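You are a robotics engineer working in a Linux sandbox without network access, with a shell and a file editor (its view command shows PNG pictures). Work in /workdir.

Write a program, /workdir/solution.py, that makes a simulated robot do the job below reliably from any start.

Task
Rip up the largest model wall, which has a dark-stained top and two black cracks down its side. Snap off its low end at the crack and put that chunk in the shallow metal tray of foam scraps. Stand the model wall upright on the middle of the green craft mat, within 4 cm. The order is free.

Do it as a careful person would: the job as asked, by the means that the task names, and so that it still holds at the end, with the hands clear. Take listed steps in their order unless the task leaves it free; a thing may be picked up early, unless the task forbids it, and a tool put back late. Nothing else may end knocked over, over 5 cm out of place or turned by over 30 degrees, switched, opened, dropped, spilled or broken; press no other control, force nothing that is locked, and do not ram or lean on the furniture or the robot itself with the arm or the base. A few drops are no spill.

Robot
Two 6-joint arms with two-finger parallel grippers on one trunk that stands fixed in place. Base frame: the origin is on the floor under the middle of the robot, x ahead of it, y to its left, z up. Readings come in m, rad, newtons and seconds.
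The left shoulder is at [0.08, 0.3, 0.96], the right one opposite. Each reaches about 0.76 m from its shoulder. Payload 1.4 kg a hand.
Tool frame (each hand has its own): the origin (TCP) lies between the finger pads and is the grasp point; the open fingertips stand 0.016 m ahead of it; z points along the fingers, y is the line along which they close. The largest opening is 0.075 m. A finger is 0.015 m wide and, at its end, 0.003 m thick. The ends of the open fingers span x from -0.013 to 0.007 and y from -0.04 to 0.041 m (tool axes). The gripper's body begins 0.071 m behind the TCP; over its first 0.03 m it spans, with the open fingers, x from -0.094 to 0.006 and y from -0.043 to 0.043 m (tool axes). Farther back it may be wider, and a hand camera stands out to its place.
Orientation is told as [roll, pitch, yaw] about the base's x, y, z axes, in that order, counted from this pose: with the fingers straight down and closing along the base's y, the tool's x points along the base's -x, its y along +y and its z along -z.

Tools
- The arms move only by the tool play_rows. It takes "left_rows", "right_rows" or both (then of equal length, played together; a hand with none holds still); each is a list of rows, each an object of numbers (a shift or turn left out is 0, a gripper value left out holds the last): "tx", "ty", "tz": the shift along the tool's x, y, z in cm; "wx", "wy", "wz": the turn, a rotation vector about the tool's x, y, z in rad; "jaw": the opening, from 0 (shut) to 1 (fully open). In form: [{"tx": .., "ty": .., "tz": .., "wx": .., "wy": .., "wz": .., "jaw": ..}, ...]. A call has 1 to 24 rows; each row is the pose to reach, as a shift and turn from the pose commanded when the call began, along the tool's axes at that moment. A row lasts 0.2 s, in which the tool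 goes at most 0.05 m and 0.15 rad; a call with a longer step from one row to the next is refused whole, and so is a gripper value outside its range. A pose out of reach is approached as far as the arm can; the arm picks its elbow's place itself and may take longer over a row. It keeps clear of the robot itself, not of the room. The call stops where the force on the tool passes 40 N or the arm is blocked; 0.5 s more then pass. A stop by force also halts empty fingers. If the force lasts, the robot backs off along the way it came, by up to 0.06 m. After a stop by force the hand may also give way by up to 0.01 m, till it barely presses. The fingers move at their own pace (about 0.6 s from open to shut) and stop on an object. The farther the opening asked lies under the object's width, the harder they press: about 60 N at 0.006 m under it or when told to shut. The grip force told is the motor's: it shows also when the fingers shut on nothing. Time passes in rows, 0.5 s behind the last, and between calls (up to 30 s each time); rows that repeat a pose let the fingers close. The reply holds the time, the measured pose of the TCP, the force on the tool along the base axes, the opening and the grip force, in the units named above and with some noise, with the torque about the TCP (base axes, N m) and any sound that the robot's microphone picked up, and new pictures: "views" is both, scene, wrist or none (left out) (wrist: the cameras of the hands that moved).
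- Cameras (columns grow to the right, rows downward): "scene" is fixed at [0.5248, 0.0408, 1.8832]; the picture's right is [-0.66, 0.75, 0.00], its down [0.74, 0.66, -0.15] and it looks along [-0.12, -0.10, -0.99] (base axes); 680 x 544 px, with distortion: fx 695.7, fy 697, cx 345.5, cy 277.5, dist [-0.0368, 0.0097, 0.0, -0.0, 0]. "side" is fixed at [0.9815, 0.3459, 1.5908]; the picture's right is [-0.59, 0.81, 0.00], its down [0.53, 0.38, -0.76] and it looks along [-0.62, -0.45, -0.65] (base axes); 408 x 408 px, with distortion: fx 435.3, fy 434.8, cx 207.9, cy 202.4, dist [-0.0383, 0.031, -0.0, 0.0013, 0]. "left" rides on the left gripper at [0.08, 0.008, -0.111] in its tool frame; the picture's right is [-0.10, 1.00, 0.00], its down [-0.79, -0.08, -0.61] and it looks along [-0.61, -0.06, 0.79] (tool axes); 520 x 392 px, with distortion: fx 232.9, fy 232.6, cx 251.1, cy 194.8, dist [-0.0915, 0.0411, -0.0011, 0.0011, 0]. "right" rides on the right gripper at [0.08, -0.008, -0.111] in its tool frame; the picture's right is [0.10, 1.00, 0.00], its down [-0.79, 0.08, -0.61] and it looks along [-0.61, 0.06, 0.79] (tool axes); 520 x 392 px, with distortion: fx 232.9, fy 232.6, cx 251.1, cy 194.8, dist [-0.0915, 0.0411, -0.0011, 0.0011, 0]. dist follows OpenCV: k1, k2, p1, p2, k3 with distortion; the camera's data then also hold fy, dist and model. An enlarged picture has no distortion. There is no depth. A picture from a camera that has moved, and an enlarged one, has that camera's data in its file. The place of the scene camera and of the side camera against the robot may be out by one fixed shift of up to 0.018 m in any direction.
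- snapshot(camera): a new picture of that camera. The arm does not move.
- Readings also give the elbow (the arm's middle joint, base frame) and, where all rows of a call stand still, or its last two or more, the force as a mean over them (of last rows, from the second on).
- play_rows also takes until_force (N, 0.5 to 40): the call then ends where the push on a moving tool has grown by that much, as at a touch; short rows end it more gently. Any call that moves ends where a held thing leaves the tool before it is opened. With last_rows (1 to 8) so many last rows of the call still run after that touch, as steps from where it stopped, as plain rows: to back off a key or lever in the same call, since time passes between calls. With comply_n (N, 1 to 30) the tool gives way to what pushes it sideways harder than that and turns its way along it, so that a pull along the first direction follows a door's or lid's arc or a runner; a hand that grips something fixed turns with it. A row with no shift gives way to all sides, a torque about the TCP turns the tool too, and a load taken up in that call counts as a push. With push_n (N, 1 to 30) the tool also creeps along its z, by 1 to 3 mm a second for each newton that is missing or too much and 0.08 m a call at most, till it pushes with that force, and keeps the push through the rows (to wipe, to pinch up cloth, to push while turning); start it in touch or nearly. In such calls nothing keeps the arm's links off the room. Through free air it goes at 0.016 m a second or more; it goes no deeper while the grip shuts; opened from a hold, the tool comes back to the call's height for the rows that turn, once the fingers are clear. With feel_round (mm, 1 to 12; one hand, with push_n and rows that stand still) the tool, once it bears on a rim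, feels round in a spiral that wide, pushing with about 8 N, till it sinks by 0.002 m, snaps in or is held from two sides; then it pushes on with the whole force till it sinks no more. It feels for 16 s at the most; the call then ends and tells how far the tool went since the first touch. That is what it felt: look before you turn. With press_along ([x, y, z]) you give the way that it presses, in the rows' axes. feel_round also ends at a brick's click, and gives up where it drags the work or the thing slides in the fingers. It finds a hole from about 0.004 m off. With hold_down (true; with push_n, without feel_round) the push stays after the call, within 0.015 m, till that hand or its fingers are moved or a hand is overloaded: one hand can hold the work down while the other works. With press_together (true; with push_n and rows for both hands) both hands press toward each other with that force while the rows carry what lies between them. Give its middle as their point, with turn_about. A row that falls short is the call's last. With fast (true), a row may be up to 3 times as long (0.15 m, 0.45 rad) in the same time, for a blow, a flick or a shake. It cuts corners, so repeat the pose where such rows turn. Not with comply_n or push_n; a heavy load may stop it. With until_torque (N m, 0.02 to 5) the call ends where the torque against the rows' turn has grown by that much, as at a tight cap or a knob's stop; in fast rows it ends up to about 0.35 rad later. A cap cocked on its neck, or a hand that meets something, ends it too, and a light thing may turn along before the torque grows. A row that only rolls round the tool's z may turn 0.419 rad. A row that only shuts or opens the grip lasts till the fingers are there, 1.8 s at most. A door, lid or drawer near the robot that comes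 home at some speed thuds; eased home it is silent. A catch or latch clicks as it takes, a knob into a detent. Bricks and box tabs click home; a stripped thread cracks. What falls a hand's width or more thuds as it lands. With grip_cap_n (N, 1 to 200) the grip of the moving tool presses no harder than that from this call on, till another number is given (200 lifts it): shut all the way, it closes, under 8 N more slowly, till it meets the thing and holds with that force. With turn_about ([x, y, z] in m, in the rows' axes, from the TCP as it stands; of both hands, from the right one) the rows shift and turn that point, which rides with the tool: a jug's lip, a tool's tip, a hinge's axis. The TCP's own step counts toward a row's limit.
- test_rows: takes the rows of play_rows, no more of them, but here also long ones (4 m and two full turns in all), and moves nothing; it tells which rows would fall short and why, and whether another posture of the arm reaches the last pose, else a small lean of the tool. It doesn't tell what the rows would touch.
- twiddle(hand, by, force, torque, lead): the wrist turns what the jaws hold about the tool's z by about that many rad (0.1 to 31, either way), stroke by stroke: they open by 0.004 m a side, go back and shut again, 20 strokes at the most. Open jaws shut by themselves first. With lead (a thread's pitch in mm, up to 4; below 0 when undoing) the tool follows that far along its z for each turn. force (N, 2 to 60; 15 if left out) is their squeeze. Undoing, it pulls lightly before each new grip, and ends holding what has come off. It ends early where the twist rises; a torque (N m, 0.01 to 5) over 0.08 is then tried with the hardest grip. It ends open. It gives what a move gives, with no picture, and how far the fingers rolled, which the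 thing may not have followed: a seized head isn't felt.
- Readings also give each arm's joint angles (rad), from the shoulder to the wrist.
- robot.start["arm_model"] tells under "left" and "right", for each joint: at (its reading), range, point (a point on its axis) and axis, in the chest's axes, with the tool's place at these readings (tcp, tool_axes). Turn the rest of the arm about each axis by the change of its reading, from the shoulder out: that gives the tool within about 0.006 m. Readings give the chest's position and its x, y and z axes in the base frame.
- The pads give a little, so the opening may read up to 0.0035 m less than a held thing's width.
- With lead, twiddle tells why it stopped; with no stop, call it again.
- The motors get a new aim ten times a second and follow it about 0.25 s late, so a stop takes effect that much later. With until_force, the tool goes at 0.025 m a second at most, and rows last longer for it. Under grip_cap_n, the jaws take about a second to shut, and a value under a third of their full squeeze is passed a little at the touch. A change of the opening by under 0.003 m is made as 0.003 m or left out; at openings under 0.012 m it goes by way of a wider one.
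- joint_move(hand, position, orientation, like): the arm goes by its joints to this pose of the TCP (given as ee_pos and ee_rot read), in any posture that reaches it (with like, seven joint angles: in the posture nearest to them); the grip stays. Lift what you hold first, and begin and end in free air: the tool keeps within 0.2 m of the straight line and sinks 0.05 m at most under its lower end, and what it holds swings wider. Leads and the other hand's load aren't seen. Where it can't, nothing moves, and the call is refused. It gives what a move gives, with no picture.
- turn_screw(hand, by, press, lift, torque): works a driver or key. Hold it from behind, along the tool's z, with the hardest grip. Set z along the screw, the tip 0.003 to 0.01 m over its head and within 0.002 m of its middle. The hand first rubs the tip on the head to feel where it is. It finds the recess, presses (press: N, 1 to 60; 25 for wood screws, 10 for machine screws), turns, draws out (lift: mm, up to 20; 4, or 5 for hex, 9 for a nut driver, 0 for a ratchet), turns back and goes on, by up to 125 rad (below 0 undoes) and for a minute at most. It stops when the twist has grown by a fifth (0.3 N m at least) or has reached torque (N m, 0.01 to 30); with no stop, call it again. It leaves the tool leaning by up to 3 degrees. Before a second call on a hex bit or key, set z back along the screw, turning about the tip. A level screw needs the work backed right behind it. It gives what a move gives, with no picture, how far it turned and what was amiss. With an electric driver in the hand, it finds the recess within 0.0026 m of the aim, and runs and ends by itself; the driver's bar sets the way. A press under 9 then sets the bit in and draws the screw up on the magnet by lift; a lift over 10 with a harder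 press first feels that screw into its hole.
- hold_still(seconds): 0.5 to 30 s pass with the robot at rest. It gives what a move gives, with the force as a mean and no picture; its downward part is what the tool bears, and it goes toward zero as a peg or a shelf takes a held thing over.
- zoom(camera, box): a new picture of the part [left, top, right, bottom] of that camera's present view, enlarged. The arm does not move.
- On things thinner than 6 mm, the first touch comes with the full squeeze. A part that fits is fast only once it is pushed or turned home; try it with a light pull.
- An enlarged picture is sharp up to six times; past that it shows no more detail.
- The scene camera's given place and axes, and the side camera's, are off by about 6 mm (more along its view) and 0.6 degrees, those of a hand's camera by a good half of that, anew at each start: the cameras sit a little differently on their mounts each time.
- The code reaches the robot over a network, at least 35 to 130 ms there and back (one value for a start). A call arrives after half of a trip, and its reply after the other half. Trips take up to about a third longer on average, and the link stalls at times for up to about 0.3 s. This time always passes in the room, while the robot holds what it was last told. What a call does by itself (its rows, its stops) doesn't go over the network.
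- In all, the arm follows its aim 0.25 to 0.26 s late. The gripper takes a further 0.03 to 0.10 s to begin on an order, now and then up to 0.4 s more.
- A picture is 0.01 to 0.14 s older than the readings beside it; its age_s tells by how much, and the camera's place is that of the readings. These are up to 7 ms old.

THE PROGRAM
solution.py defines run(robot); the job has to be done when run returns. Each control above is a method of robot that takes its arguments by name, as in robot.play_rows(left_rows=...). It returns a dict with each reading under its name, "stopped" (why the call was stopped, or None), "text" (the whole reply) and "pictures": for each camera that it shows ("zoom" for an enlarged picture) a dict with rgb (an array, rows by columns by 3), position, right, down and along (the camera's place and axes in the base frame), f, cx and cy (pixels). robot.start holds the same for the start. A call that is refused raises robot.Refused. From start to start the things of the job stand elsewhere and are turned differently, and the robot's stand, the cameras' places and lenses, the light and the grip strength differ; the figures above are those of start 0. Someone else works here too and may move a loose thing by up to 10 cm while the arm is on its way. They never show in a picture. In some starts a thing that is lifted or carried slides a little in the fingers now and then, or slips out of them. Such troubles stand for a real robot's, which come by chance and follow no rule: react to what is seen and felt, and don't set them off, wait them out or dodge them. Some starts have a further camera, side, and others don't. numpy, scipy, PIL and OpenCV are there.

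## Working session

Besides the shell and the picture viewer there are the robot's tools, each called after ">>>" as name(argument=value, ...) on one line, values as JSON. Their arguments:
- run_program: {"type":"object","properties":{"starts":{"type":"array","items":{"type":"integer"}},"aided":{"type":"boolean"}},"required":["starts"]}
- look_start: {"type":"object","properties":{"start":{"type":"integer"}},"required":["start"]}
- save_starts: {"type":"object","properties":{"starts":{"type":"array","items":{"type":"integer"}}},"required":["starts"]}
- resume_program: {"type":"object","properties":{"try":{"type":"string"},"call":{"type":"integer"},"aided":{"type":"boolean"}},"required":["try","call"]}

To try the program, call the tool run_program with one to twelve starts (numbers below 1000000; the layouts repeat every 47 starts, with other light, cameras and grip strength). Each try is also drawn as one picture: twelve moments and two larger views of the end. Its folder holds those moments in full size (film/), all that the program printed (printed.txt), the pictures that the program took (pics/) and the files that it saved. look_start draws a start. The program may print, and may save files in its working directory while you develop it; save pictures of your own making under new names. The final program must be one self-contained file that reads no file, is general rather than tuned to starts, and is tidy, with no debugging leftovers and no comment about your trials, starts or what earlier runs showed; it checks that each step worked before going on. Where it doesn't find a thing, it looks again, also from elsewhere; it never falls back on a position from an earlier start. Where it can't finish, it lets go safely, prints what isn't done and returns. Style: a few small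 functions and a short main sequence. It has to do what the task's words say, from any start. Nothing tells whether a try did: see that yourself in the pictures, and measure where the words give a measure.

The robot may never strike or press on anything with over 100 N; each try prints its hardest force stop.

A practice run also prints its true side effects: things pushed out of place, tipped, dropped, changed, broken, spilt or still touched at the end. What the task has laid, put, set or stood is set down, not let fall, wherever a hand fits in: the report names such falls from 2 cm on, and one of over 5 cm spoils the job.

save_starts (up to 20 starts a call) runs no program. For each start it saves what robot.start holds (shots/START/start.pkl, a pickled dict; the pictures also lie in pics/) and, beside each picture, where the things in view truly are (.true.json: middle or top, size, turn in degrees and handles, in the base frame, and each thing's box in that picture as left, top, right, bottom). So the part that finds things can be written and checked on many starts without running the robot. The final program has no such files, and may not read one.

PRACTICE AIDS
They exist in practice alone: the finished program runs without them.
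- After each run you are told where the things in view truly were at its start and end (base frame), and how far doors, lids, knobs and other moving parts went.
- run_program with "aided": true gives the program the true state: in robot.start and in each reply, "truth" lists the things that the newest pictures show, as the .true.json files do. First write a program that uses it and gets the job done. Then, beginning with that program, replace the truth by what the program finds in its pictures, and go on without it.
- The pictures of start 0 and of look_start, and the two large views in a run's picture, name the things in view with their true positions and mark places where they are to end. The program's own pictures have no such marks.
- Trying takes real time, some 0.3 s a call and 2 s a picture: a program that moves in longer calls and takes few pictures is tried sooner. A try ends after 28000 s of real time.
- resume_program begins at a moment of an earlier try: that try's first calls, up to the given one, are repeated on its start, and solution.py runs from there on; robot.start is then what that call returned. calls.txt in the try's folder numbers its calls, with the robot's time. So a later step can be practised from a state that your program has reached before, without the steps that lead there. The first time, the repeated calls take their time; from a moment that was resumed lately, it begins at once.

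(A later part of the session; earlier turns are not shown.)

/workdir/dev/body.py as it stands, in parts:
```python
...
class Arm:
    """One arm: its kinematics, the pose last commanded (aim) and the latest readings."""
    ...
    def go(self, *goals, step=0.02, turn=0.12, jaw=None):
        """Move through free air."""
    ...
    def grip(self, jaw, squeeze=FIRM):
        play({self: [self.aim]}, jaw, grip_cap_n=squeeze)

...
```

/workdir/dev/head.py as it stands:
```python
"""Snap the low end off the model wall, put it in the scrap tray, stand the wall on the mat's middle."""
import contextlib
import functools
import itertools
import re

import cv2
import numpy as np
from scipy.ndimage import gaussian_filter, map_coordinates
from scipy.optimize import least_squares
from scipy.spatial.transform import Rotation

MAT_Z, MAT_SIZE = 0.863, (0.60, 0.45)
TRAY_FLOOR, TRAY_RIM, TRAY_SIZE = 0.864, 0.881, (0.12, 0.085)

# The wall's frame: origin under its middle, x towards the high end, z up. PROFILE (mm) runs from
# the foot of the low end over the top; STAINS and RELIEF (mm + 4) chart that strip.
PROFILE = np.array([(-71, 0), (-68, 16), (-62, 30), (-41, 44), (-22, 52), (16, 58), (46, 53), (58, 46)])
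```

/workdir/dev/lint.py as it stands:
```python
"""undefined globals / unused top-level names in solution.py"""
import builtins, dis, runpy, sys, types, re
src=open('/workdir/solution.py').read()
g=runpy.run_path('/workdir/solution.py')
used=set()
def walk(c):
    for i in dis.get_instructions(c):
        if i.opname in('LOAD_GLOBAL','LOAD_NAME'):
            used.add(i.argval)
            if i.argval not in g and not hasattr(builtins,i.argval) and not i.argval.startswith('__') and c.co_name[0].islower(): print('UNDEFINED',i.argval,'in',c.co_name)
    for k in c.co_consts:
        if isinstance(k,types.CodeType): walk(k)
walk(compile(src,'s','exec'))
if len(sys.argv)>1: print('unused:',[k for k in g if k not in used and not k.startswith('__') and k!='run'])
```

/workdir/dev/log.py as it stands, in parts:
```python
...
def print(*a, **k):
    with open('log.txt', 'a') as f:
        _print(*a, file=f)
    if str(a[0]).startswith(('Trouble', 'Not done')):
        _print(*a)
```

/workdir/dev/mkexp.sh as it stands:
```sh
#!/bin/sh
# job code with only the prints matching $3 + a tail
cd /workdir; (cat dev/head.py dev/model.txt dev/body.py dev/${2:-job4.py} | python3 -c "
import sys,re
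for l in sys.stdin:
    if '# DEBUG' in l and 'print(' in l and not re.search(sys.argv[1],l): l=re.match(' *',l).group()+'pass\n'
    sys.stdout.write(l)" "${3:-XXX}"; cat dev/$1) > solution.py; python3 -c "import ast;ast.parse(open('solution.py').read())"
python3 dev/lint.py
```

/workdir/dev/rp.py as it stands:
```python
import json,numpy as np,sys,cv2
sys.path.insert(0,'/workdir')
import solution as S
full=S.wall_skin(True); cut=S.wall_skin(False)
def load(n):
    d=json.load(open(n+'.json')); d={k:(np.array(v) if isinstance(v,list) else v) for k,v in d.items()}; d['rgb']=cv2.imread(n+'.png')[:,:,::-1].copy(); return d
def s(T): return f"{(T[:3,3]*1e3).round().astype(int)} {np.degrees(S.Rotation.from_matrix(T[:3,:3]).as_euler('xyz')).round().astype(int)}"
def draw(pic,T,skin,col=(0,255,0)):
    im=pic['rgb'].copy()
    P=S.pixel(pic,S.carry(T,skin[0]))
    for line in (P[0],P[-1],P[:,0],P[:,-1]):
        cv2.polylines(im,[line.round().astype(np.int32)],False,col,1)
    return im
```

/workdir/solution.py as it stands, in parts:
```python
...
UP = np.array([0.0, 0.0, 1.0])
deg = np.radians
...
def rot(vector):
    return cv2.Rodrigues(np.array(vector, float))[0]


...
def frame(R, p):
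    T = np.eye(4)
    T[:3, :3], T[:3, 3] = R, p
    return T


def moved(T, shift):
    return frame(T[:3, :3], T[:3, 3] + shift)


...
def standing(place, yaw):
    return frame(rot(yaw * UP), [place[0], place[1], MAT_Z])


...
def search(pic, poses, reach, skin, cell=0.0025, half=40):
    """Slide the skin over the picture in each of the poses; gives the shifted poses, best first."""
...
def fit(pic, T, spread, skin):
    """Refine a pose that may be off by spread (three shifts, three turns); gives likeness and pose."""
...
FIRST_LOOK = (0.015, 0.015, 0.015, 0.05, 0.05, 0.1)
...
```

>>> run_program(starts=[101,108,109,110,112,113,114,115])

```text
start 101: the program ran to its end; ended at 251 s after 186 calls; force stops 0; side effects: none; picture: runs/067_start101/film.png
truly, at the start (base frame, m): cracked wall end middle [0.607, -0.113, 0.88], turned -168.0 degrees; scrap tray middle [0.585, 0.242, 0.871], turned 6.0 degrees; model wall middle [0.544, -0.125, 0.895], turned -168.0 degrees; middle of the craft mat top [0.662, -0.154, 0.863], turned 90.0 degrees; dryer heat switch middle [0.581, -0.324, 0.902], slid to 0.01 (shut 0.0, open 0.02); red paint brush middle [0.459, -0.132, 0.867], turned 91.0 degrees; black paint bottle middle [0.5, 0.35, 0.909], turned 65.0 degrees; lid middle [0.5, 0.35, 0.953], turned 65.0 degrees; white paint bottle middle [0.508, 0.408, 0.909], turned 77.0 degrees; lid middle [0.508, 0.408, 0.953], turned 77.0 degrees; foam offcut middle [0.549, 0.248, 0.869], turned -84.0 degrees; grey paint bottle middle [0.5, 0.466, 0.909], turned 89.0 degrees; hair dryer middle [0.637, -0.369, 0.9], turned 6.0 degrees; lid middle [0.5, 0.466, 0.953], turned 89.0 degrees; foam offcut middle [0.557, 0.219, 0.869], turned -84.0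 degrees; umber paint bottle middle [0.508, 0.524, 0.909], turned 101.0 degrees
truly, at the end (base frame, m): cracked wall end middle [0.575, 0.24, 0.881], turned 10.0 degrees; scrap tray middle [0.586, 0.242, 0.871], turned 6.0 degrees; model wall middle [0.667, -0.146, 0.895], turned -179.0 degrees; middle of the craft mat top [0.662, -0.154, 0.863], turned 90.0 degrees; lid middle [0.5, 0.35, 0.953], turned 65.0 degrees; lid middle [0.508, 0.408, 0.953], turned 77.0 degrees; lid middle [0.5, 0.466, 0.953], turned 89.0 degrees; black paint bottle middle [0.5, 0.35, 0.909], turned 65.0 degrees; white paint bottle middle [0.508, 0.408, 0.909], turned 77.0 degrees; dryer heat switch middle [0.515, -0.416, 0.902], slid to 0.01 (shut 0.0, open 0.02); grey paint bottle middle [0.5, 0.466, 0.909], turned 89.0 degrees; lid middle [0.508, 0.524, 0.953], turned 101.0 degrees; dryer speed switch middle [0.56, -0.442, 0.91], slid to 0.0 (shut 0.0, open 0.02); umber paint bottle middle [0.508, 0.524, 0.909], turned 101.0 degrees; lid middle [0.5, 0.582, 0.953], turned 113.0 degrees; red paint brush middle [0.459, -0.132, 0.867], turned 91.0 degrees
truly, parts that move: dryer heat switch slides from 0 (shut) to 20 (open) mm: 10 at the start, 10 to 10 on the way, 10 at the end; dryer speed switch slides from 0 (shut) to 20 (open) mm: 0 at the start, 0 to 0 on the way, 0 at the end
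Trouble: the wall is not where it was

start 108: the program ran to its end; ended at 190 s after 135 calls; force stops 0; side effects: none; picture: runs/067_start108/film.png
truly, at the start (base frame, m): cracked wall end middle [0.68, -0.181, 0.88], turned -159.0 degrees; scrap tray middle [0.584, 0.128, 0.871], turned 8.0 degrees; model wall middle [0.62, -0.204, 0.895], turned -159.0 degrees; middle of the craft mat top [0.612, -0.254, 0.863], turned 90.0 degrees; red paint brush middle [0.409, -0.232, 0.867], turned 91.0 degrees; white paint bottle middle [0.458, 0.308, 0.909], turned 77.0 degrees; black paint bottle middle [0.45, 0.25, 0.909], turned 65.0 degrees; grey paint bottle middle [0.45, 0.366, 0.909], turned 89.0 degrees; lid middle [0.458, 0.308, 0.953], turned 77.0 degrees; lid middle [0.45, 0.25, 0.953], turned 65.0 degrees; lid middle [0.45, 0.366, 0.953], turned 89.0 degrees; umber paint bottle middle [0.458, 0.424, 0.909], turned 101.0 degrees; lid middle [0.458, 0.424, 0.953], turned 101.0 degrees; ochre paint bottle middle [0.45, 0.482, 0.909], turned 113.0 degrees; lid middle [0.45, 0.482, 0.953], turned 113.0 degrees; dryer heat switch middle [0.531, -0.424, 0.902], slid to 0.01 (shut 0.0, open 0.02)
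truly, at the end (base frame, m): cracked wall end middle [0.576, 0.125, 0.881], turned 11.0 degrees; scrap tray middle [0.584, 0.128, 0.871], turned 8.0 degrees; model wall middle [0.609, -0.243, 0.895], turned 179.0 degrees; middle of the craft mat top [0.612, -0.254, 0.863], turned 90.0 degrees; lid middle [0.45, 0.366, 0.953], turned 89.0 degrees; lid middle [0.458, 0.308, 0.953], turned 77.0 degrees; lid middle [0.458, 0.424, 0.953], turned 101.0 degrees; grey paint bottle middle [0.45, 0.366, 0.909], turned 89.0 degrees; lid middle [0.45, 0.25, 0.953], turned 65.0 degrees; lid middle [0.45, 0.482, 0.953], turned 113.0 degrees; white paint bottle middle [0.458, 0.308, 0.909], turned 77.0 degrees; umber paint bottle middle [0.458, 0.424, 0.909], turned 101.0 degrees; black paint bottle middle [0.45, 0.25, 0.909], turned 65.0 degrees; ochre paint bottle middle [0.45, 0.482, 0.909], turned 113.0 degrees; red paint brush middle [0.409, -0.232, 0.867], turned 91.0 degrees; dryer heat switch middle [0.531, -0.424, 0.902], slid to 0.01 (shut 0.0, open 0.02)
truly, parts that move: dryer heat switch slides from 0 (shut) to 20 (open) mm: 10 at the start, 10 to 10 on the way, 10 at the end; dryer speed switch slides from 0 (shut) to 20 (open) mm: 0 at the start, 0 to 0 on the way, 0 at the end

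start 109: the program ran to its end; ended at 154 s after 121 calls; force stops 0; side effects: none; picture: runs/067_start109/film.png
truly, at the start (base frame, m): cracked wall end middle [0.397, -0.17, 0.88], turned 6.0 degrees; scrap tray middle [0.47, 0.18, 0.871], turned 180.0 degrees; model wall middle [0.461, -0.164, 0.895], turned 6.0 degrees; middle of the craft mat top [0.562, -0.204, 0.863], turned 90.0 degrees; foam offcut middle [0.43, 0.191, 0.869], turned 90.0 degrees; black paint bottle middle [0.4, 0.3, 0.909], turned 65.0 degrees; lid middle [0.4, 0.3, 0.953], turned 65.0 degrees; dryer heat switch middle [0.481, -0.374, 0.902], slid to 0.01 (shut 0.0, open 0.02); foam offcut middle [0.5, 0.2, 0.869], turned 90.0 degrees; foam offcut middle [0.505, 0.17, 0.869], turned 90.0 degrees; red paint brush middle [0.359, -0.182, 0.867], turned 91.0 degrees; foam offcut middle [0.38, 0.082, 0.861], turned 140.0 degrees; white paint bottle middle [0.408, 0.358, 0.909], turned 77.0 degrees; dryer speed switch middle [0.487, -0.426, 0.91], slid to 0.0 (shut 0.0, open 0.02); lid middle [0.408, 0.358, 0.953], turned 77.0 degrees; small model wall middle [0.52, 0.33, 0.889], turned -84.0 degrees
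truly, at the end (base frame, m): cracked wall end middle [0.474, 0.174, 0.881], turned -3.0 degrees; scrap tray middle [0.469, 0.18, 0.871], turned 179.0 degrees; model wall middle [0.565, -0.189, 0.895], turned 178.0 degrees; middle of the craft mat top [0.562, -0.204, 0.863], turned 90.0 degrees; lid middle [0.408, 0.358, 0.953], turned 77.0 degrees; lid middle [0.4, 0.416, 0.953], turned 89.0 degrees; lid middle [0.4, 0.3, 0.953], turned 65.0 degrees; white paint bottle middle [0.408, 0.358, 0.909], turned 77.0 degrees; lid middle [0.408, 0.474, 0.953], turned 101.0 degrees; grey paint bottle middle [0.4, 0.416, 0.909], turned 89.0 degrees; black paint bottle middle [0.4, 0.3, 0.909], turned 65.0 degrees; umber paint bottle middle [0.408, 0.474, 0.909], turned 101.0 degrees; lid middle [0.4, 0.532, 0.953], turned 113.0 degrees; dryer heat switch middle [0.481, -0.374, 0.902], slid to 0.01 (shut 0.0, open 0.02); dryer speed switch middle [0.487, -0.426, 0.91], slid to 0.0 (shut 0.0, open 0.02); ochre paint bottle middle [0.4, 0.532, 0.909], turned 113.0 degrees
truly, parts that move: dryer heat switch slides from 0 (shut) to 20 (open) mm: 10 at the start, 10 to 10 on the way, 10 at the end; dryer speed switch slides from 0 (shut) to 20 (open) mm: 0 at the start, 0 to 0 on the way, 0 at the end

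start 110: the program ran to its end; ended at 244 s after 179 calls; force stops 0; side effects: none; picture: runs/067_start110/film.png
truly, at the start (base frame, m): cracked wall end middle [0.69, -0.08, 0.88], turned -168.0 degrees; scrap tray middle [0.583, 0.178, 0.871], turned -3.0 degrees; model wall middle [0.627, -0.094, 0.895], turned -168.0 degrees; middle of the craft mat top [0.662, -0.204, 0.863], turned 90.0 degrees; red paint brush middle [0.459, -0.182, 0.867], turned 91.0 degrees; black paint bottle middle [0.5, 0.3, 0.909], turned 65.0 degrees; dryer heat switch middle [0.581, -0.374, 0.902], slid to 0.01 (shut 0.0, open 0.02); lid middle [0.5, 0.3, 0.953], turned 65.0 degrees; white paint bottle middle [0.508, 0.358, 0.909], turned 77.0 degrees; lid middle [0.508, 0.358, 0.953], turned 77.0 degrees; grey paint bottle middle [0.5, 0.416, 0.909], turned 89.0 degrees; dryer speed switch middle [0.587, -0.426, 0.91], slid to 0.0 (shut 0.0, open 0.02); lid middle [0.5, 0.416, 0.953], turned 89.0 degrees; foam offcut middle [0.548, 0.19, 0.869], turned -93.0 degrees; umber paint bottle middle [0.508, 0.474, 0.909], turned 101.0 degrees; lid middle [0.508, 0.474, 0.953], turned 101.0 degrees
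truly, at the end (base frame, m): cracked wall end middle [0.574, 0.177, 0.881], turned 2.0 degrees; scrap tray middle [0.584, 0.178, 0.871], turned -3.0 degrees; model wall middle [0.664, -0.204, 0.895], turned 177.0 degrees; middle of the craft mat top [0.662, -0.204, 0.863], turned 90.0 degrees; lid middle [0.5, 0.416, 0.953], turned 89.0 degrees; lid middle [0.508, 0.358, 0.953], turned 77.0 degrees; lid middle [0.5, 0.3, 0.953], turned 65.0 degrees; grey paint bottle middle [0.5, 0.416, 0.909], turned 89.0 degrees; white paint bottle middle [0.508, 0.358, 0.909], turned 77.0 degrees; black paint bottle middle [0.5, 0.3, 0.909], turned 65.0 degrees; lid middle [0.508, 0.474, 0.953], turned 101.0 degrees; umber paint bottle middle [0.508, 0.474, 0.909], turned 101.0 degrees; lid middle [0.5, 0.532, 0.953], turned 113.0 degrees; ochre paint bottle middle [0.5, 0.532, 0.909], turned 113.0 degrees; red paint brush middle [0.459, -0.182, 0.867], turned 91.0 degrees; dryer heat switch middle [0.581, -0.374, 0.902], slid to 0.01 (shut 0.0, open 0.02)
truly, parts that move: dryer heat switch slides from 0 (shut) to 20 (open) mm: 10 at the start, 10 to 10 on the way, 10 at the end; dryer speed switch slides from 0 (shut) to 20 (open) mm: 0 at the start, 0 to 0 on the way, 0 at the end
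Trouble: the arm was stopped: stopped in row 7 (right hand): the held thing left the tool; the commanded pose is now the measured one

start 112: the program ran to its end; ended at 174 s after 138 calls; force stops 0; side effects: none; picture: runs/067_start112/film.png
truly, at the start (base frame, m): cracked wall end middle [0.476, -0.104, 0.88], turned -60.0 degrees; scrap tray middle [0.553, 0.2, 0.871], turned -82.0 degrees; model wall middle [0.508, -0.16, 0.895], turned -60.0 degrees; middle of the craft mat top [0.612, -0.204, 0.863], turned 90.0 degrees; red paint brush middle [0.409, -0.182, 0.867], turned 91.0 degrees; black paint bottle middle [0.45, 0.3, 0.909], turned 65.0 degrees; dryer heat switch middle [0.531, -0.374, 0.902], slid to 0.01 (shut 0.0, open 0.02); lid middle [0.45, 0.3, 0.953], turned 65.0 degrees; white paint bottle middle [0.458, 0.358, 0.909], turned 77.0 degrees; lid middle [0.458, 0.358, 0.953], turned 77.0 degrees; grey paint bottle middle [0.45, 0.416, 0.909], turned 89.0 degrees; dryer speed switch middle [0.537, -0.426, 0.91], slid to 0.0 (shut 0.0, open 0.02); lid middle [0.45, 0.416, 0.953], turned 89.0 degrees; umber paint bottle middle [0.458, 0.474, 0.909], turned 101.0 degrees; craft mat middle [0.612, -0.204, 0.861], turned 90.0 degrees; foam offcut middle [0.529, 0.227, 0.869], turned -172.0 degrees
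truly, at the end (base frame, m): cracked wall end middle [0.549, 0.192, 0.881], turned 46.0 degrees; scrap tray middle [0.553, 0.2, 0.871], turned -82.0 degrees; model wall middle [0.616, -0.19, 0.895], turned 176.0 degrees; middle of the craft mat top [0.612, -0.204, 0.863], turned 90.0 degrees; lid middle [0.458, 0.358, 0.953], turned 77.0 degrees; lid middle [0.45, 0.416, 0.953], turned 89.0 degrees; lid middle [0.45, 0.3, 0.953], turned 65.0 degrees; white paint bottle middle [0.458, 0.358, 0.909], turned 77.0 degrees; grey paint bottle middle [0.45, 0.416, 0.909], turned 89.0 degrees; black paint bottle middle [0.45, 0.3, 0.909], turned 65.0 degrees; lid middle [0.458, 0.474, 0.953], turned 101.0 degrees; umber paint bottle middle [0.458, 0.474, 0.909], turned 101.0 degrees; lid middle [0.45, 0.532, 0.953], turned 113.0 degrees; dryer heat switch middle [0.531, -0.374, 0.902], slid to 0.01 (shut 0.0, open 0.02); red paint brush middle [0.409, -0.182, 0.867], turned 91.0 degrees; dryer speed switch middle [0.537, -0.426, 0.91], slid to 0.0 (shut 0.0, open 0.02)
truly, parts that move: dryer heat switch slides from 0 (shut) to 20 (open) mm: 10 at the start, 10 to 10 on the way, 10 at the end; dryer speed switch slides from 0 (shut) to 20 (open) mm: 0 at the start, 0 to 0 on the way, 0 at the end

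start 113: the program ran to its end; ended at 283 s after 222 calls; force stops 0; side effects: none; picture: runs/067_start113/film.png
truly, at the start (base frame, m): cracked wall end middle [0.571, -0.092, 0.88], turned -100.0 degrees; scrap tray middle [0.59, 0.193, 0.871], turned -81.0 degrees; model wall middle [0.56, -0.155, 0.895], turned -100.0 degrees; middle of the craft mat top [0.662, -0.204, 0.863], turned 90.0 degrees; red paint brush middle [0.459, -0.182, 0.867], turned 91.0 degrees; black paint bottle middle [0.5, 0.3, 0.909], turned 65.0 degrees; dryer heat switch middle [0.581, -0.374, 0.902], slid to 0.01 (shut 0.0, open 0.02); lid middle [0.5, 0.3, 0.953], turned 65.0 degrees; white paint bottle middle [0.508, 0.358, 0.909], turned 77.0 degrees; lid middle [0.508, 0.358, 0.953], turned 77.0 degrees; grey paint bottle middle [0.5, 0.416, 0.909], turned 89.0 degrees; dryer speed switch middle [0.587, -0.426, 0.91], slid to 0.0 (shut 0.0, open 0.02); lid middle [0.5, 0.416, 0.953], turned 89.0 degrees; umber paint bottle middle [0.508, 0.474, 0.909], turned 101.0 degrees; foam offcut middle [0.566, 0.22, 0.869], turned -171.0 degrees; lid middle [0.508, 0.474, 0.953], turned 101.0 degrees
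truly, at the end (base frame, m): cracked wall end middle [0.574, 0.201, 0.868], turned 67.0 degrees; scrap tray middle [0.59, 0.193, 0.871], turned -82.0 degrees; model wall middle [0.672, -0.189, 0.895], turned 179.0 degrees; middle of the craft mat top [0.662, -0.204, 0.863], turned 90.0 degrees; lid middle [0.508, 0.358, 0.953], turned 77.0 degrees; lid middle [0.5, 0.3, 0.953], turned 65.0 degrees; lid middle [0.5, 0.416, 0.953], turned 89.0 degrees; white paint bottle middle [0.508, 0.358, 0.909], turned 77.0 degrees; black paint bottle middle [0.5, 0.3, 0.909], turned 65.0 degrees; grey paint bottle middle [0.5, 0.416, 0.909], turned 89.0 degrees; lid middle [0.508, 0.474, 0.953], turned 101.0 degrees; umber paint bottle middle [0.508, 0.474, 0.909], turned 101.0 degrees; red paint brush middle [0.459, -0.182, 0.867], turned 91.0 degrees; ochre paint bottle middle [0.5, 0.532, 0.909], turned 113.0 degrees; dryer heat switch middle [0.581, -0.374, 0.902], slid to 0.01 (shut 0.0, open 0.02); dryer speed switch middle [0.587, -0.426, 0.91], slid to 0.0 (shut 0.0, open 0.02)
truly, parts that move: dryer heat switch slides from 0 (shut) to 20 (open) mm: 10 at the start, 10 to 10 on the way, 10 at the end; dryer speed switch slides from 0 (shut) to 20 (open) mm: 0 at the start, 0 to 0 on the way, 0 at the end
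Trouble: the fingers missed the low end
Trouble: the wall is not where it was

start 114: the program ran to its end; ended at 172 s after 120 calls; force stops 0; side effects: none; picture: runs/067_start114/film.png
truly, at the start (base frame, m): cracked wall end middle [0.716, -0.074, 0.88], turned 163.0 degrees; scrap tray middle [0.57, 0.23, 0.871], turned 180.0 degrees; model wall middle [0.655, -0.055, 0.895], turned 163.0 degrees; middle of the craft mat top [0.662, -0.154, 0.863], turned 90.0 degrees; dryer heat switch middle [0.581, -0.324, 0.902], slid to 0.01 (shut 0.0, open 0.02); red paint brush middle [0.459, -0.132, 0.867], turned 91.0 degrees; black paint bottle middle [0.5, 0.35, 0.909], turned 65.0 degrees; lid middle [0.5, 0.35, 0.953], turned 65.0 degrees; white paint bottle middle [0.508, 0.408, 0.909], turned 77.0 degrees; foam offcut middle [0.53, 0.241, 0.869], turned 90.0 degrees; lid middle [0.508, 0.408, 0.953], turned 77.0 degrees; hair dryer middle [0.637, -0.369, 0.9], turned 6.0 degrees; grey paint bottle middle [0.5, 0.466, 0.909], turned 89.0 degrees; lid middle [0.5, 0.466, 0.953], turned 89.0 degrees; foam offcut middle [0.6, 0.25, 0.869], turned 90.0 degrees; umber paint bottle middle [0.508, 0.524, 0.909], turned 101.0 degrees
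truly, at the end (base frame, m): cracked wall end middle [0.577, 0.238, 0.881], turned 3.0 degrees; scrap tray middle [0.57, 0.23, 0.871], turned -179.0 degrees; model wall middle [0.654, -0.147, 0.895], turned -178.0 degrees; middle of the craft mat top [0.662, -0.154, 0.863], turned 90.0 degrees; lid middle [0.5, 0.35, 0.953], turned 65.0 degrees; lid middle [0.508, 0.408, 0.953], turned 77.0 degrees; lid middle [0.5, 0.466, 0.953], turned 89.0 degrees; black paint bottle middle [0.5, 0.35, 0.909], turned 65.0 degrees; white paint bottle middle [0.508, 0.408, 0.909], turned 77.0 degrees; grey paint bottle middle [0.5, 0.466, 0.909], turned 89.0 degrees; lid middle [0.508, 0.524, 0.953], turned 101.0 degrees; umber paint bottle middle [0.508, 0.524, 0.909], turned 101.0 degrees; lid middle [0.5, 0.582, 0.953], turned 113.0 degrees; foam offcut middle [0.53, 0.241, 0.869], turned 91.0 degrees; dryer speed switch middle [0.587, -0.376, 0.91], slid to 0.0 (shut 0.0, open 0.02); dryer heat switch middle [0.581, -0.324, 0.902], slid to 0.01 (shut 0.0, open 0.02)
truly, parts that move: dryer heat switch slides from 0 (shut) to 20 (open) mm: 10 at the start, 10 to 10 on the way, 10 at the end; dryer speed switch slides from 0 (shut) to 20 (open) mm: 0 at the start, 0 to 0 on the way, 0 at the end

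start 115: the program ran to its end; ended at 173 s after 129 calls; force stops 0; side effects: none; picture: runs/067_start115/film.png
truly, at the start (base frame, m): cracked wall end middle [0.439, -0.07, 0.88], turned -14.0 degrees; scrap tray middle [0.41, 0.243, 0.871], turned 161.0 degrees; model wall middle [0.501, -0.086, 0.895], turned -14.0 degrees; middle of the craft mat top [0.562, -0.154, 0.863], turned 90.0 degrees; foam offcut middle [0.376, 0.266, 0.869], turned 71.0 degrees; dryer speed switch middle [0.487, -0.376, 0.91], slid to 0.0 (shut 0.0, open 0.02); black paint bottle middle [0.4, 0.35, 0.909], turned 65.0 degrees; foam offcut middle [0.44, 0.222, 0.869], turned 71.0 degrees; foam offcut middle [0.445, 0.252, 0.869], turned 71.0 degrees; lid middle [0.4, 0.35, 0.953], turned 65.0 degrees; hair dryer middle [0.537, -0.369, 0.9], turned 6.0 degrees; red paint brush middle [0.359, -0.132, 0.867], turned 91.0 degrees; white paint bottle middle [0.408, 0.408, 0.909], turned 77.0 degrees; lid middle [0.408, 0.408, 0.953], turned 77.0 degrees; long palette middle [0.443, 0.084, 0.864], turned 90.0 degrees; craft mat middle [0.562, -0.154, 0.861], turned 90.0 degrees
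truly, at the end (base frame, m): cracked wall end middle [0.617, -0.153, 0.88], turned -176.0 degrees; scrap tray middle [0.41, 0.243, 0.871], turned 161.0 degrees; model wall middle [0.553, -0.157, 0.895], turned -176.0 degrees; middle of the craft mat top [0.562, -0.154, 0.863], turned 90.0 degrees; lid middle [0.4, 0.35, 0.953], turned 65.0 degrees; lid middle [0.408, 0.408, 0.953], turned 77.0 degrees; black paint bottle middle [0.4, 0.35, 0.909], turned 65.0 degrees; lid middle [0.4, 0.466, 0.953], turned 89.0 degrees; white paint bottle middle [0.408, 0.408, 0.909], turned 77.0 degrees; grey paint bottle middle [0.4, 0.466, 0.909], turned 89.0 degrees; foam offcut middle [0.376, 0.266, 0.869], turned 71.0 degrees; lid middle [0.408, 0.524, 0.953], turned 101.0 degrees; dryer speed switch middle [0.487, -0.376, 0.91], slid to 0.0 (shut 0.0, open 0.02); dryer heat switch middle [0.481, -0.324, 0.902], slid to 0.01 (shut 0.0, open 0.02); umber paint bottle middle [0.408, 0.524, 0.909], turned 101.0 degrees; foam offcut middle [0.445, 0.252, 0.869], turned 71.0 degrees
truly, parts that move: dryer speed switch slides from 0 (shut) to 20 (open) mm: 0 at the start, 0 to 0 on the way, 0 at the end; dryer heat switch slides from 0 (shut) to 20 (open) mm: 10 at the start, 10 to 10 on the way, 10 at the end
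Trouble: the wall is not where it was
Trouble: the wall is not where it was
Trouble: the wall is not where it was
Trouble: the wall is not where it was
Trouble: the wall is not where it was
Not done: snap the low end off the wall
Trouble: the low end is still on the wall
Trouble: the low end is still on the wall
Trouble: the low end is still on the wall
Trouble: the low end is still on the wall
Trouble: the low end is still on the wall
Not done: put the chunk in the tray
```

```bash
cd /workdir; head -24 runs/067_start115/log.txt | cut -c1-130; echo ----; grep -v -E 'cal|carried' runs/067_start113/log.txt | cut -c1-110 | sed -n '7,62p'; echo ---; grep -B3 -A2 Trouble runs/067_start101/log.txt | cut -c1-110;  ls runs/067_start115/pics | grep png | head -24 | tr '\n' ' '
```

```text
mat 0.53 [ 560 -130  863] [ 0  0 96]
wall 0.96 [504 -65 863] [  0   0 -14]
plan left [180  45   0   0   0]
   cal left 0.78 [ 1.75  0.   -0.75]
  left eye 0.83 [506 -97 871] [ -3  -2 -10]
wall 0.96 [504 -65 863] [  0   0 -14]
   cal left 0.77 [ 1.25  0.25 -1.25]
  left eye 0.85 [501 -99 871] [ -5  -2 -12]
  left eye 0.83 [503 -98 871] [ -5  -3 -11]
   carried [-3.  0. 42.]
   sink [-4 -5 -6 -5 -5 -5 -6 -4 -5 -3 -1] lag 12 4.7 8.9 46.6
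wall 0.96 [424 -35 863] [  0   0 -90]
   cal right 0.85 [-2.75 -1.   -1.25]
  right eye 0.57 [ 429 -119  878] [ 10 -16 -87]
Trouble: the wall is not where it was
mat 0.52 [ 560 -130  863] [ 0  0 96]
   cal right 0.87 [-3.25 -0.75 -1.75]
wall 0.96 [424 -35 863] [  0   0 -90]
  right eye 0.52 [389 -96 876] [-28   7 -90]
Trouble: the wall is not where it was
mat 0.52 [ 560 -130  863] [ 0  0 96]
wall 0.96 [424 -35 863] [  0   0 -90]
  right eye 0.52 [ 407 -107  874] [ -9  -8 -79]
Trouble: the wall is not where it was
----
  right eye 0.81 [ 573 -146  866] [   7    3 -100]
   sink [ -6  -6 -11  -5  -6  -3   0   0   0] lag 6 4.6 10.4 46.1
wall 0.96 [ 517 -120  863] [  0   1 -89]
  right eye 0.83 [535 -95 866] [  3   1 -88]
  right eye 0.83 [537 -92 866] [  4   2 -88]
  left eye 0.85 [ 531 -111  879] [ -2  -2 -90]
  left eye 0.83 [ 540 -109  881] [ -1  -3 -89]
  left eye 0.81 [ 533 -108  880] [ -2  -3 -89]
  left eye 0.83 [ 534 -111  880] [ -1  -4 -88]
  probe -96.6 -1.8 24.2: 0.026
  probe -93.7 -0.3 28.9: 0.026
  probe -90.9 0.5 33.3: 0.026
  probe -88.1 0.5 35.0: 0.026
  probe -85.6 0.9 35.6: 0.026
  probe -82.9 -0.8 34.5: 0.026
  probe -80.2 -4.8 34.5: 0.026
  probe -78.0 -3.6 34.5: 0.026
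  probe -75.8 -1.7 31.0: 0.026
  probe -73.4 -0.7 35.4: 0.026
  probe -71.7 -1.1 34.8: 0.0265
  probe -72.1 -0.8 34.7: 0.0267
  probe -70.3 -1.0 33.5: 0.0267
  probe -70.0 -2.0 33.8: 0.0258
   !! 122.2 ['left'] ['heard: pop']
  probe -67.6 -1.1 35.9: 0.026
   !! 123.1 ['left'] ['heard: snap']
  probe -65.3 0.5 37.0: 0.0262
  probe -64.7 -0.2 38.0: 0.0267
Trouble: the fingers missed the low end
   !! 128.3 ['left'] ['heard: pop']
   !! 129.0 ['left'] ['heard: snap']
   sink [-1 -1] lag 16 5.5 0.1 129.0
   !! 132.5 ['right'] ['heard: pop']
   sink [-1 -1  0] lag 5 4.4 9.8 133.3
mat 0.52 [ 650 -215  863] [ 0  0 98]
wall 0.94 [ 531 -131  863] [  0   1 -88]
plan right [  0  55 -10   0   0]
  right eye 0.79 [ 550 -102  867] [  5   3 -86]
  right eye 0.84 [ 552 -106  866] [  6   2 -88]
   sink [-6  0 -4] lag 7 2.7 10.4 169.2
wall 0.89 [ 514 -101  863] [  2   1 -90]
  right eye 0.83 [536 -69 874] [ 11   7 -85]
  right eye 0.79 [533 -72 875] [ 11   7 -85]
  left eye 0.59 [ 533 -112  879] [  2   3 -85]
Trouble: the wall is not where it was
   sink [-1 -1] lag 9 5.2 10.1 198.6
mat 0.52 [ 650 -215  863] [ 0  0 98]
wall 0.95 [ 512 -101  863] [  1   1 -87]
plan right [ 0 45  0  0  0]
  right eye 0.83 [534 -70 874] [ 11   7 -84]
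  right eye 0.79 [533 -70 874] [ 11   7 -84]
   sink [-15  -6  -9   0  -2  -3  -1   0] lag 7 5.0 10.4 244.3
wall 0.96 [ 665 -207  863] [  0   0 179]
chunk 0.69 [529 -41 863] [  0   0 -12]
tray 0.80 [580 181 881] [  0   0 100]
hand [523 -40 879] [180  35 170]
---
wall 0.97 [ 689 -155  863] [   0    1 -179]
plan right [ 0 55  0  0  0]
  right eye 0.64 [ 708 -137  865] [ -4  -5 178]
Trouble: the wall is not where it was
wall 0.97 [620 -82 863] [  0   1 164]
plan right [ 0 55  0  0  0]
000_left.png 000_right.png 000_scene.png 000_side.png 006_scene.png 007_right.png 008_left.png 009_scene.png 012_left.png 015_scene.png 017_left.png 020_left.png 047_scene.png 049_right.png 056_scene.png 057_right.png 058_left.png 059_scene.png 061_right.png 068_scene.png 069_right.png 070_left.png 071_scene.png 073_right.png 
```

```bash
cd /workdir && ls runs/067_start113/pics | grep png | head -22 | tr '\n' ' '; grep -n -E ' (7[0-9]|8[0-9]|9[0-9])\.[0-9] s' runs/067_start113/calls.txt | cut -d: -f2 | tr '\n' ';'; python3 - <<'E'
import cv2,numpy as np,glob
L=sorted(glob.glob('runs/067_start113/pics/*_left.png'))
G=sorted(glob.glob('runs/067_start112/pics/*_left.png'))
print(L,G)
a=[cv2.imread(x) for x in ('runs/067_start115/pics/049_right.png','runs/067_start115/pics/061_right.png',L[5])]
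cv2.imwrite('dev/tmp.png',np.hstack(a))
E
```

```text
000_left.png 000_right.png 000_scene.png 000_side.png 006_scene.png 007_right.png 008_left.png 009_scene.png 012_right.png 016_scene.png 019_right.png 021_right.png 046_scene.png 049_right.png 051_right.png 060_left.png 063_left.png 067_left.png 070_left.png 146_scene.png 147_right.png 148_left.png 47 71.5 s play_rows;48 71.5 s snapshot;49 73.8 s play_rows;50 74.5 s play_rows;51 74.5 s snapshot;52 76.4 s play_rows;53 77.1 s play_rows;54 77.2 s snapshot;55 78.4 s play_rows;56 79.2 s play_rows;57 79.2 s snapshot;58 80.2 s play_rows;59 81.2 s play_rows;60 82.0 s play_rows;61 82.9 s play_rows;62 83.7 s play_rows;63 84.7 s play_rows;64 85.6 s play_rows;65 86.4 s play_rows;66 87.3 s play_rows;67 88.3 s play_rows;68 89.1 s play_rows;69 90.0 s play_rows;70 91.0 s play_rows;71 91.8 s play_rows;72 92.7 s play_rows;73 93.7 s play_rows;74 94.4 s play_rows;75 95.4 s play_rows;76 96.3 s play_rows;77 97.1 s play_rows;78 98.1 s play_rows;79 99.0 s play_rows;80 99.8 s play_rows;['runs/067_start113/pics/000_left.png', 'runs/067_start113/pics/008_left.png', 'runs/067_start113/pics/060_left.png', 'runs/067_start113/pics/063_left.png', 'runs/067_start113/pics/067_left.png', 'runs/067_start113/pics/070_left.png', 'runs/067_start113/pics/148_left.png', 'runs/067_start113/pics/182_left.png', 'runs/067_start113/pics/238_left.png'] ['runs/067_start112/pics/000_left.png', 'runs/067_start112/pics/008_left.png', 'runs/067_start112/pics/012_left.png', 'runs/067_start112/pics/014_left.png', 'runs/067_start112/pics/054_left.png', 'runs/067_start112/pics/056_left.png', 'runs/067_start112/pics/059_left.png', 'runs/067_start112/pics/061_left.png', 'runs/067_start112/pics/112_left.png']
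```

View /workdir/dev/tmp.png

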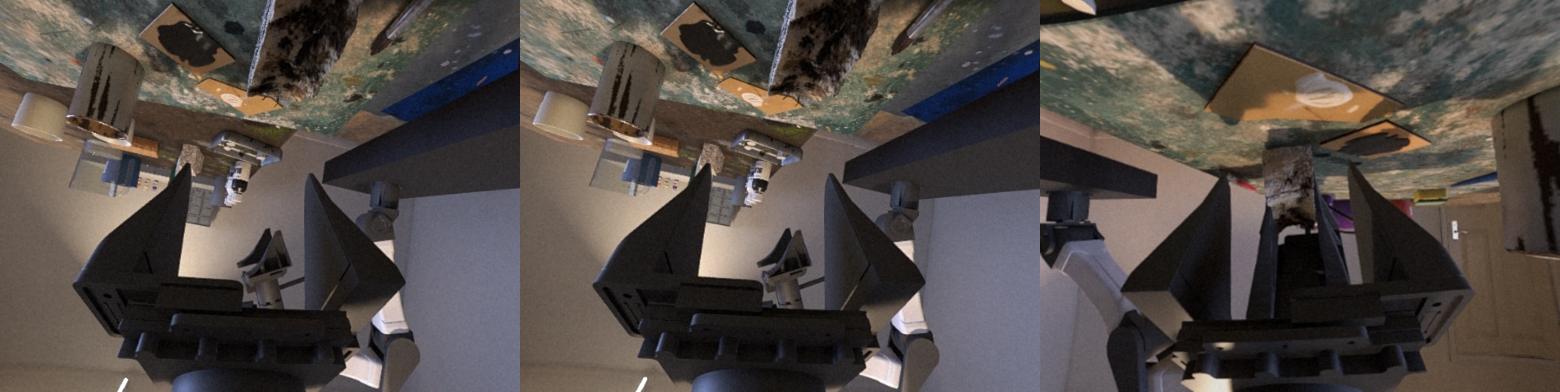

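```bash
cd /workdir && cat dev/x_base.py | head -40; cat > dev/t_first.py <<'E'
import sys,time; sys.path.insert(0,'dev')
from rp import *
from solution import *
wall=standing([.424,-.035,0],deg(-90))
for n in ('049','061','073'):
    pic=load(f'runs/067_start115/pics/{n}_right'); t=time.time()
    turns=[wall@frame(rot(a*UP),0) for a in (0,-.1,.1)]
    res=[]
    for dx in (0,-.03,.03):
      for dz in (0,-.018,.018):
        T=search(pic,[moved(T,dz*UP+dx*wall[:3,0]) for T in turns],0.05,full)[0]
        sc,T2=fit(pic,T,FIRST_LOOK,full); res.append((round(sc,2),dx,dz,s(T2)))
    print(n,time.time()-t,sorted(res)[::-1][:4])
E
python3 dev/t_first.py
```

```text
def setup(robot):
    r = dict(robot.start, snapped=False)
    r['pictures'] = {'left': None, 'right': None}
    return r, Arm(robot, 'right', r), Arm(robot, 'left', r)


def truth(robot):
    for cam in ('left', 'right', 'scene'):
        t = {t['name']: t for t in robot.snapshot(camera=cam)['truth']}
        a, b = t.get('model wall'), t.get('cracked wall end')
        if a and b:
            return a, b
    return None, None


def state(robot, r, left, right):
    a, b = truth(robot)
    s = ''
    if a:
        d = rot(-deg(a['yaw']) * UP) @ (np.array(b['centre']) - a['centre']) * 1e3
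        s = f"d {d.round(1)} yaw {b['yaw'] - a['yaw']:.0f} tilt {a['tilt']} {b['tilt']} foot {a['foot_top_z'][0]:.3f} {b['foot_top_z'][0]:.3f}"
    lag = [(int(1e3 * gap(x.aim, x.pose)), int(np.degrees(np.linalg.norm(rotvec(x.aim[:3, :3] @ x.pose[:3, :3].T))))) for x in (left, right)]
    return f"{np.round(r['left_force']).astype(int)} {np.round(r['right_force']).astype(int)} lag {lag} span {1e3 * gap(left.pose, right.pose):.0f} w {1e3 * left.opening:.1f} {s}"


def loader(r, right, left):
    outward = unit((left.pose - right.pose)[:3, 3] * [1, 1, 0])
    nose_down = np.cross(UP, outward)
    arm = (left.pose - right.pose)[:3, 3]
    snap = dict(r)
    aims = {a: a.aim for a in (left, right)}
    def loaded(a, F, M):
        q = np.array(snap[a.side + "_joint angles"])[JOINTS]
        T, J = a.chain(q)
        return a.chain(q + J.T @ np.r_[F, M] / STIFFNESS)[0] @ np.linalg.inv(T) @ aims[a]
    def load(f, pull=0, side=0, roll=0, yaw=0, nose=0, press=0):
        F = pull * outward + side * nose_down
        M = roll * outward + yaw * UP - 0.009 * pull * nose_down
```

```bash
cd /workdir && cat log.txt; rm log.txt; cat > dev/x8.py <<'E'


def run(robot):
    r = dict(robot.start, loose=False)
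    r['pictures'] = {'left': None, 'right': None}
    arm = Arm(robot, 'left', r)
    p0 = arm.pose
    def tell(tag):
        t = {t['name']: t for t in robot.snapshot(camera='left')['truth']}
        a, b = t.get('model wall'), t.get('cracked wall end')
        print(tag, (1e3 * (arm.pose - p0)[:3, 3]).round(1), r['left_force'], arm.opening, a and (a['centre'], a['tilt']), b and b['centre'], np.round(r['right_ee_pos'], 4))
    print(r['left_joint angles'], r['left_ee_pos'], r['left_ee_rot'])
    tell('start')
    for k in range(7):
        arm.grip(0.75)
        arm.go(moved(arm.aim, [0, -0.0025, 0]))
        print('  open', (1e3 * (arm.pose - p0)[:3, 3]).round(1))
        arm.grip(0.35)
        tell(k)
E
sh dev/mkexp.sh x8.py job8.py '!!'
```

```text
049 0.6004564762115479 [(np.float64(0.89), 0.03, 0.018, '[410 -59 859] [ -4   0 -94]'), (np.float64(0.89), 0.03, 0, '[410 -59 858] [ -4   0 -94]'), (np.float64(0.89), 0.03, -0.018, '[411 -58 858] [ -4   0 -94]'), (np.float64(0.57), 0, 0, '[ 429 -117  880] [  9 -15 -87]')]
061 0.5551738739013672 [(np.float64(0.89), 0.03, 0.018, '[410 -59 859] [ -4   0 -94]'), (np.float64(0.89), 0.03, -0.018, '[410 -59 859] [ -4   0 -93]'), (np.float64(0.88), 0.03, 0, '[410 -59 859] [ -4   0 -93]'), (np.float64(0.56), 0, 0.018, '[409 -86 860] [ -5   3 -89]')]
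073 0.5864400863647461 [(np.float64(0.9), 0.03, 0.018, '[411 -59 859] [ -3   0 -94]'), (np.float64(0.9), 0.03, 0, '[411 -59 859] [ -3   0 -94]'), (np.float64(0.9), 0.03, -0.018, '[411 -59 859] [ -3   0 -94]'), (np.float64(0.55), 0, 0.018, '[409 -85 860] [ -5   4 -89]')]
```

>>> resume_program(try="067_start113", call=64, aided=true)

```text
start 113: the program ran to its end; ended at 105 s after 29 calls; force stops 0; side effects: wall is still touched; wall/end is still touched; picture: runs/068_start113/film.png
truly, at the start (base frame, m): cracked wall end middle [0.571, -0.092, 0.88], turned -100.0 degrees; scrap tray middle [0.59, 0.193, 0.871], turned -81.0 degrees; model wall middle [0.56, -0.155, 0.895], turned -100.0 degrees; middle of the craft mat top [0.662, -0.204, 0.863], turned 90.0 degrees; red paint brush middle [0.459, -0.182, 0.867], turned 91.0 degrees; black paint bottle middle [0.5, 0.3, 0.909], turned 65.0 degrees; dryer heat switch middle [0.581, -0.374, 0.902], slid to 0.01 (shut 0.0, open 0.02); lid middle [0.5, 0.3, 0.953], turned 65.0 degrees; white paint bottle middle [0.508, 0.358, 0.909], turned 77.0 degrees; lid middle [0.508, 0.358, 0.953], turned 77.0 degrees; grey paint bottle middle [0.5, 0.416, 0.909], turned 89.0 degrees; dryer speed switch middle [0.587, -0.426, 0.91], slid to 0.0 (shut 0.0, open 0.02); lid middle [0.5, 0.416, 0.953], turned 89.0 degrees; umber paint bottle middle [0.508, 0.474, 0.909], turned 101.0 degrees; foam offcut middle [0.566, 0.22, 0.869], turned -171.0 degrees; lid middle [0.508, 0.474, 0.953], turned 101.0 degrees
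truly, at the end (base frame, m): cracked wall end middle [0.536, -0.039, 0.885], turned -89.0 degrees; scrap tray middle [0.59, 0.193, 0.871], turned -81.0 degrees; model wall middle [0.538, -0.104, 0.9], turned -89.0 degrees; middle of the craft mat top [0.662, -0.204, 0.863], turned 90.0 degrees; long palette middle [0.543, 0.034, 0.864], turned 90.0 degrees; square palette middle [0.598, -0.038, 0.864], turned 90.0 degrees; red paint brush middle [0.459, -0.182, 0.867], turned 91.0 degrees; rinse tin middle [0.678, 0.015, 0.901], turned 90.0 degrees; craft mat middle [0.662, -0.204, 0.861], turned 90.0 degrees; foam offcut middle [0.585, 0.152, 0.869], turned -171.0 degrees; foam offcut middle [0.566, 0.22, 0.869], turned -171.0 degrees; blue mop brush middle [0.786, -0.16, 0.868], turned 94.0 degrees; foam offcut middle [0.595, 0.23, 0.869], turned -171.0 degrees; dryer heat switch middle [0.581, -0.374, 0.902], slid to 0.01 (shut 0.0, open 0.02); awl middle [0.836, -0.039, 0.871], turned -99.0 degrees; wash pot middle [0.75, 0.2, 0.883], turned 90.0 degrees
truly, parts that move: dryer heat switch slides from 0 (shut) to 20 (open) mm: 10 at the start, 10 to 10 on the way, 10 at the end; dryer speed switch slides from 0 (shut) to 20 (open) mm: 0 at the start, 0 to 0 on the way, 0 at the end
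[0.431, 0.949, 0.0, 0.888, 0.857, 0.822, -0.923] [0.5304, -0.0124, 0.8973] [-0.038, -0.848, -1.515]
start [0. 0. 0.] [0.7, 0.4, -0.8] 0.0559 ([0.533, -0.104, 0.9], 3) [0.531, -0.04, 0.885] [ 0.5328 -0.0743  0.8992]
  open [-0.9 -1.   0. ]
0 [ 0.6 -1.4  0.5] [3.9, -1.5, 0.2] 0.026 ([0.533, -0.104, 0.9], 3) [0.531, -0.04, 0.885] [ 0.5328 -0.0743  0.8992]
  open [-0.7 -3.8  0.6]
1 [ 0.  -5.5  5. ] [-3.5, 1.8, -1.8] 0.026 ([0.533, -0.104, 0.9], 3) [0.531, -0.04, 0.885] [ 0.5328 -0.0743  0.8992]
  open [ 1.  -7.6  8.7]
2 [ 1.1 -7.6  8.6] [-3.7, 1.8, 0.3] 0.026 ([0.533, -0.104, 0.9], 3) [0.531, -0.04, 0.885] [ 0.5328 -0.0743  0.8992]
  open [ -0.8 -11.3   9.8]
3 [ -0.4 -10.6   8.1] [-6.5, 1.5, -0.9] 0.026 ([0.533, -0.104, 0.9], 3) [0.531, -0.04, 0.885] [ 0.5328 -0.0743  0.8992]
  open [  0.1 -12.1   9.4]
4 [  1.  -13.3  11.3] [-3.4, 2.0, -0.7] 0.026 ([0.533, -0.104, 0.9], 3) [0.531, -0.04, 0.885] [ 0.5328 -0.0743  0.8992]
  open [  1.8 -15.3  11.5]
5 [ -2.  -16.6  11. ] [-2.4, 1.1, 0.6] 0.026 ([0.537, -0.104, 0.9], 2) [0.535, -0.039, 0.885] [ 0.5364 -0.0735  0.8998]
  open [ -0.5 -17.4  10.9]
6 [ -1.  -17.6  10.8] [-4.7, 2.6, 0.3] 0.026 ([0.538, -0.104, 0.9], 2) [0.536, -0.039, 0.885] [ 0.5375 -0.0739  0.8996]
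```

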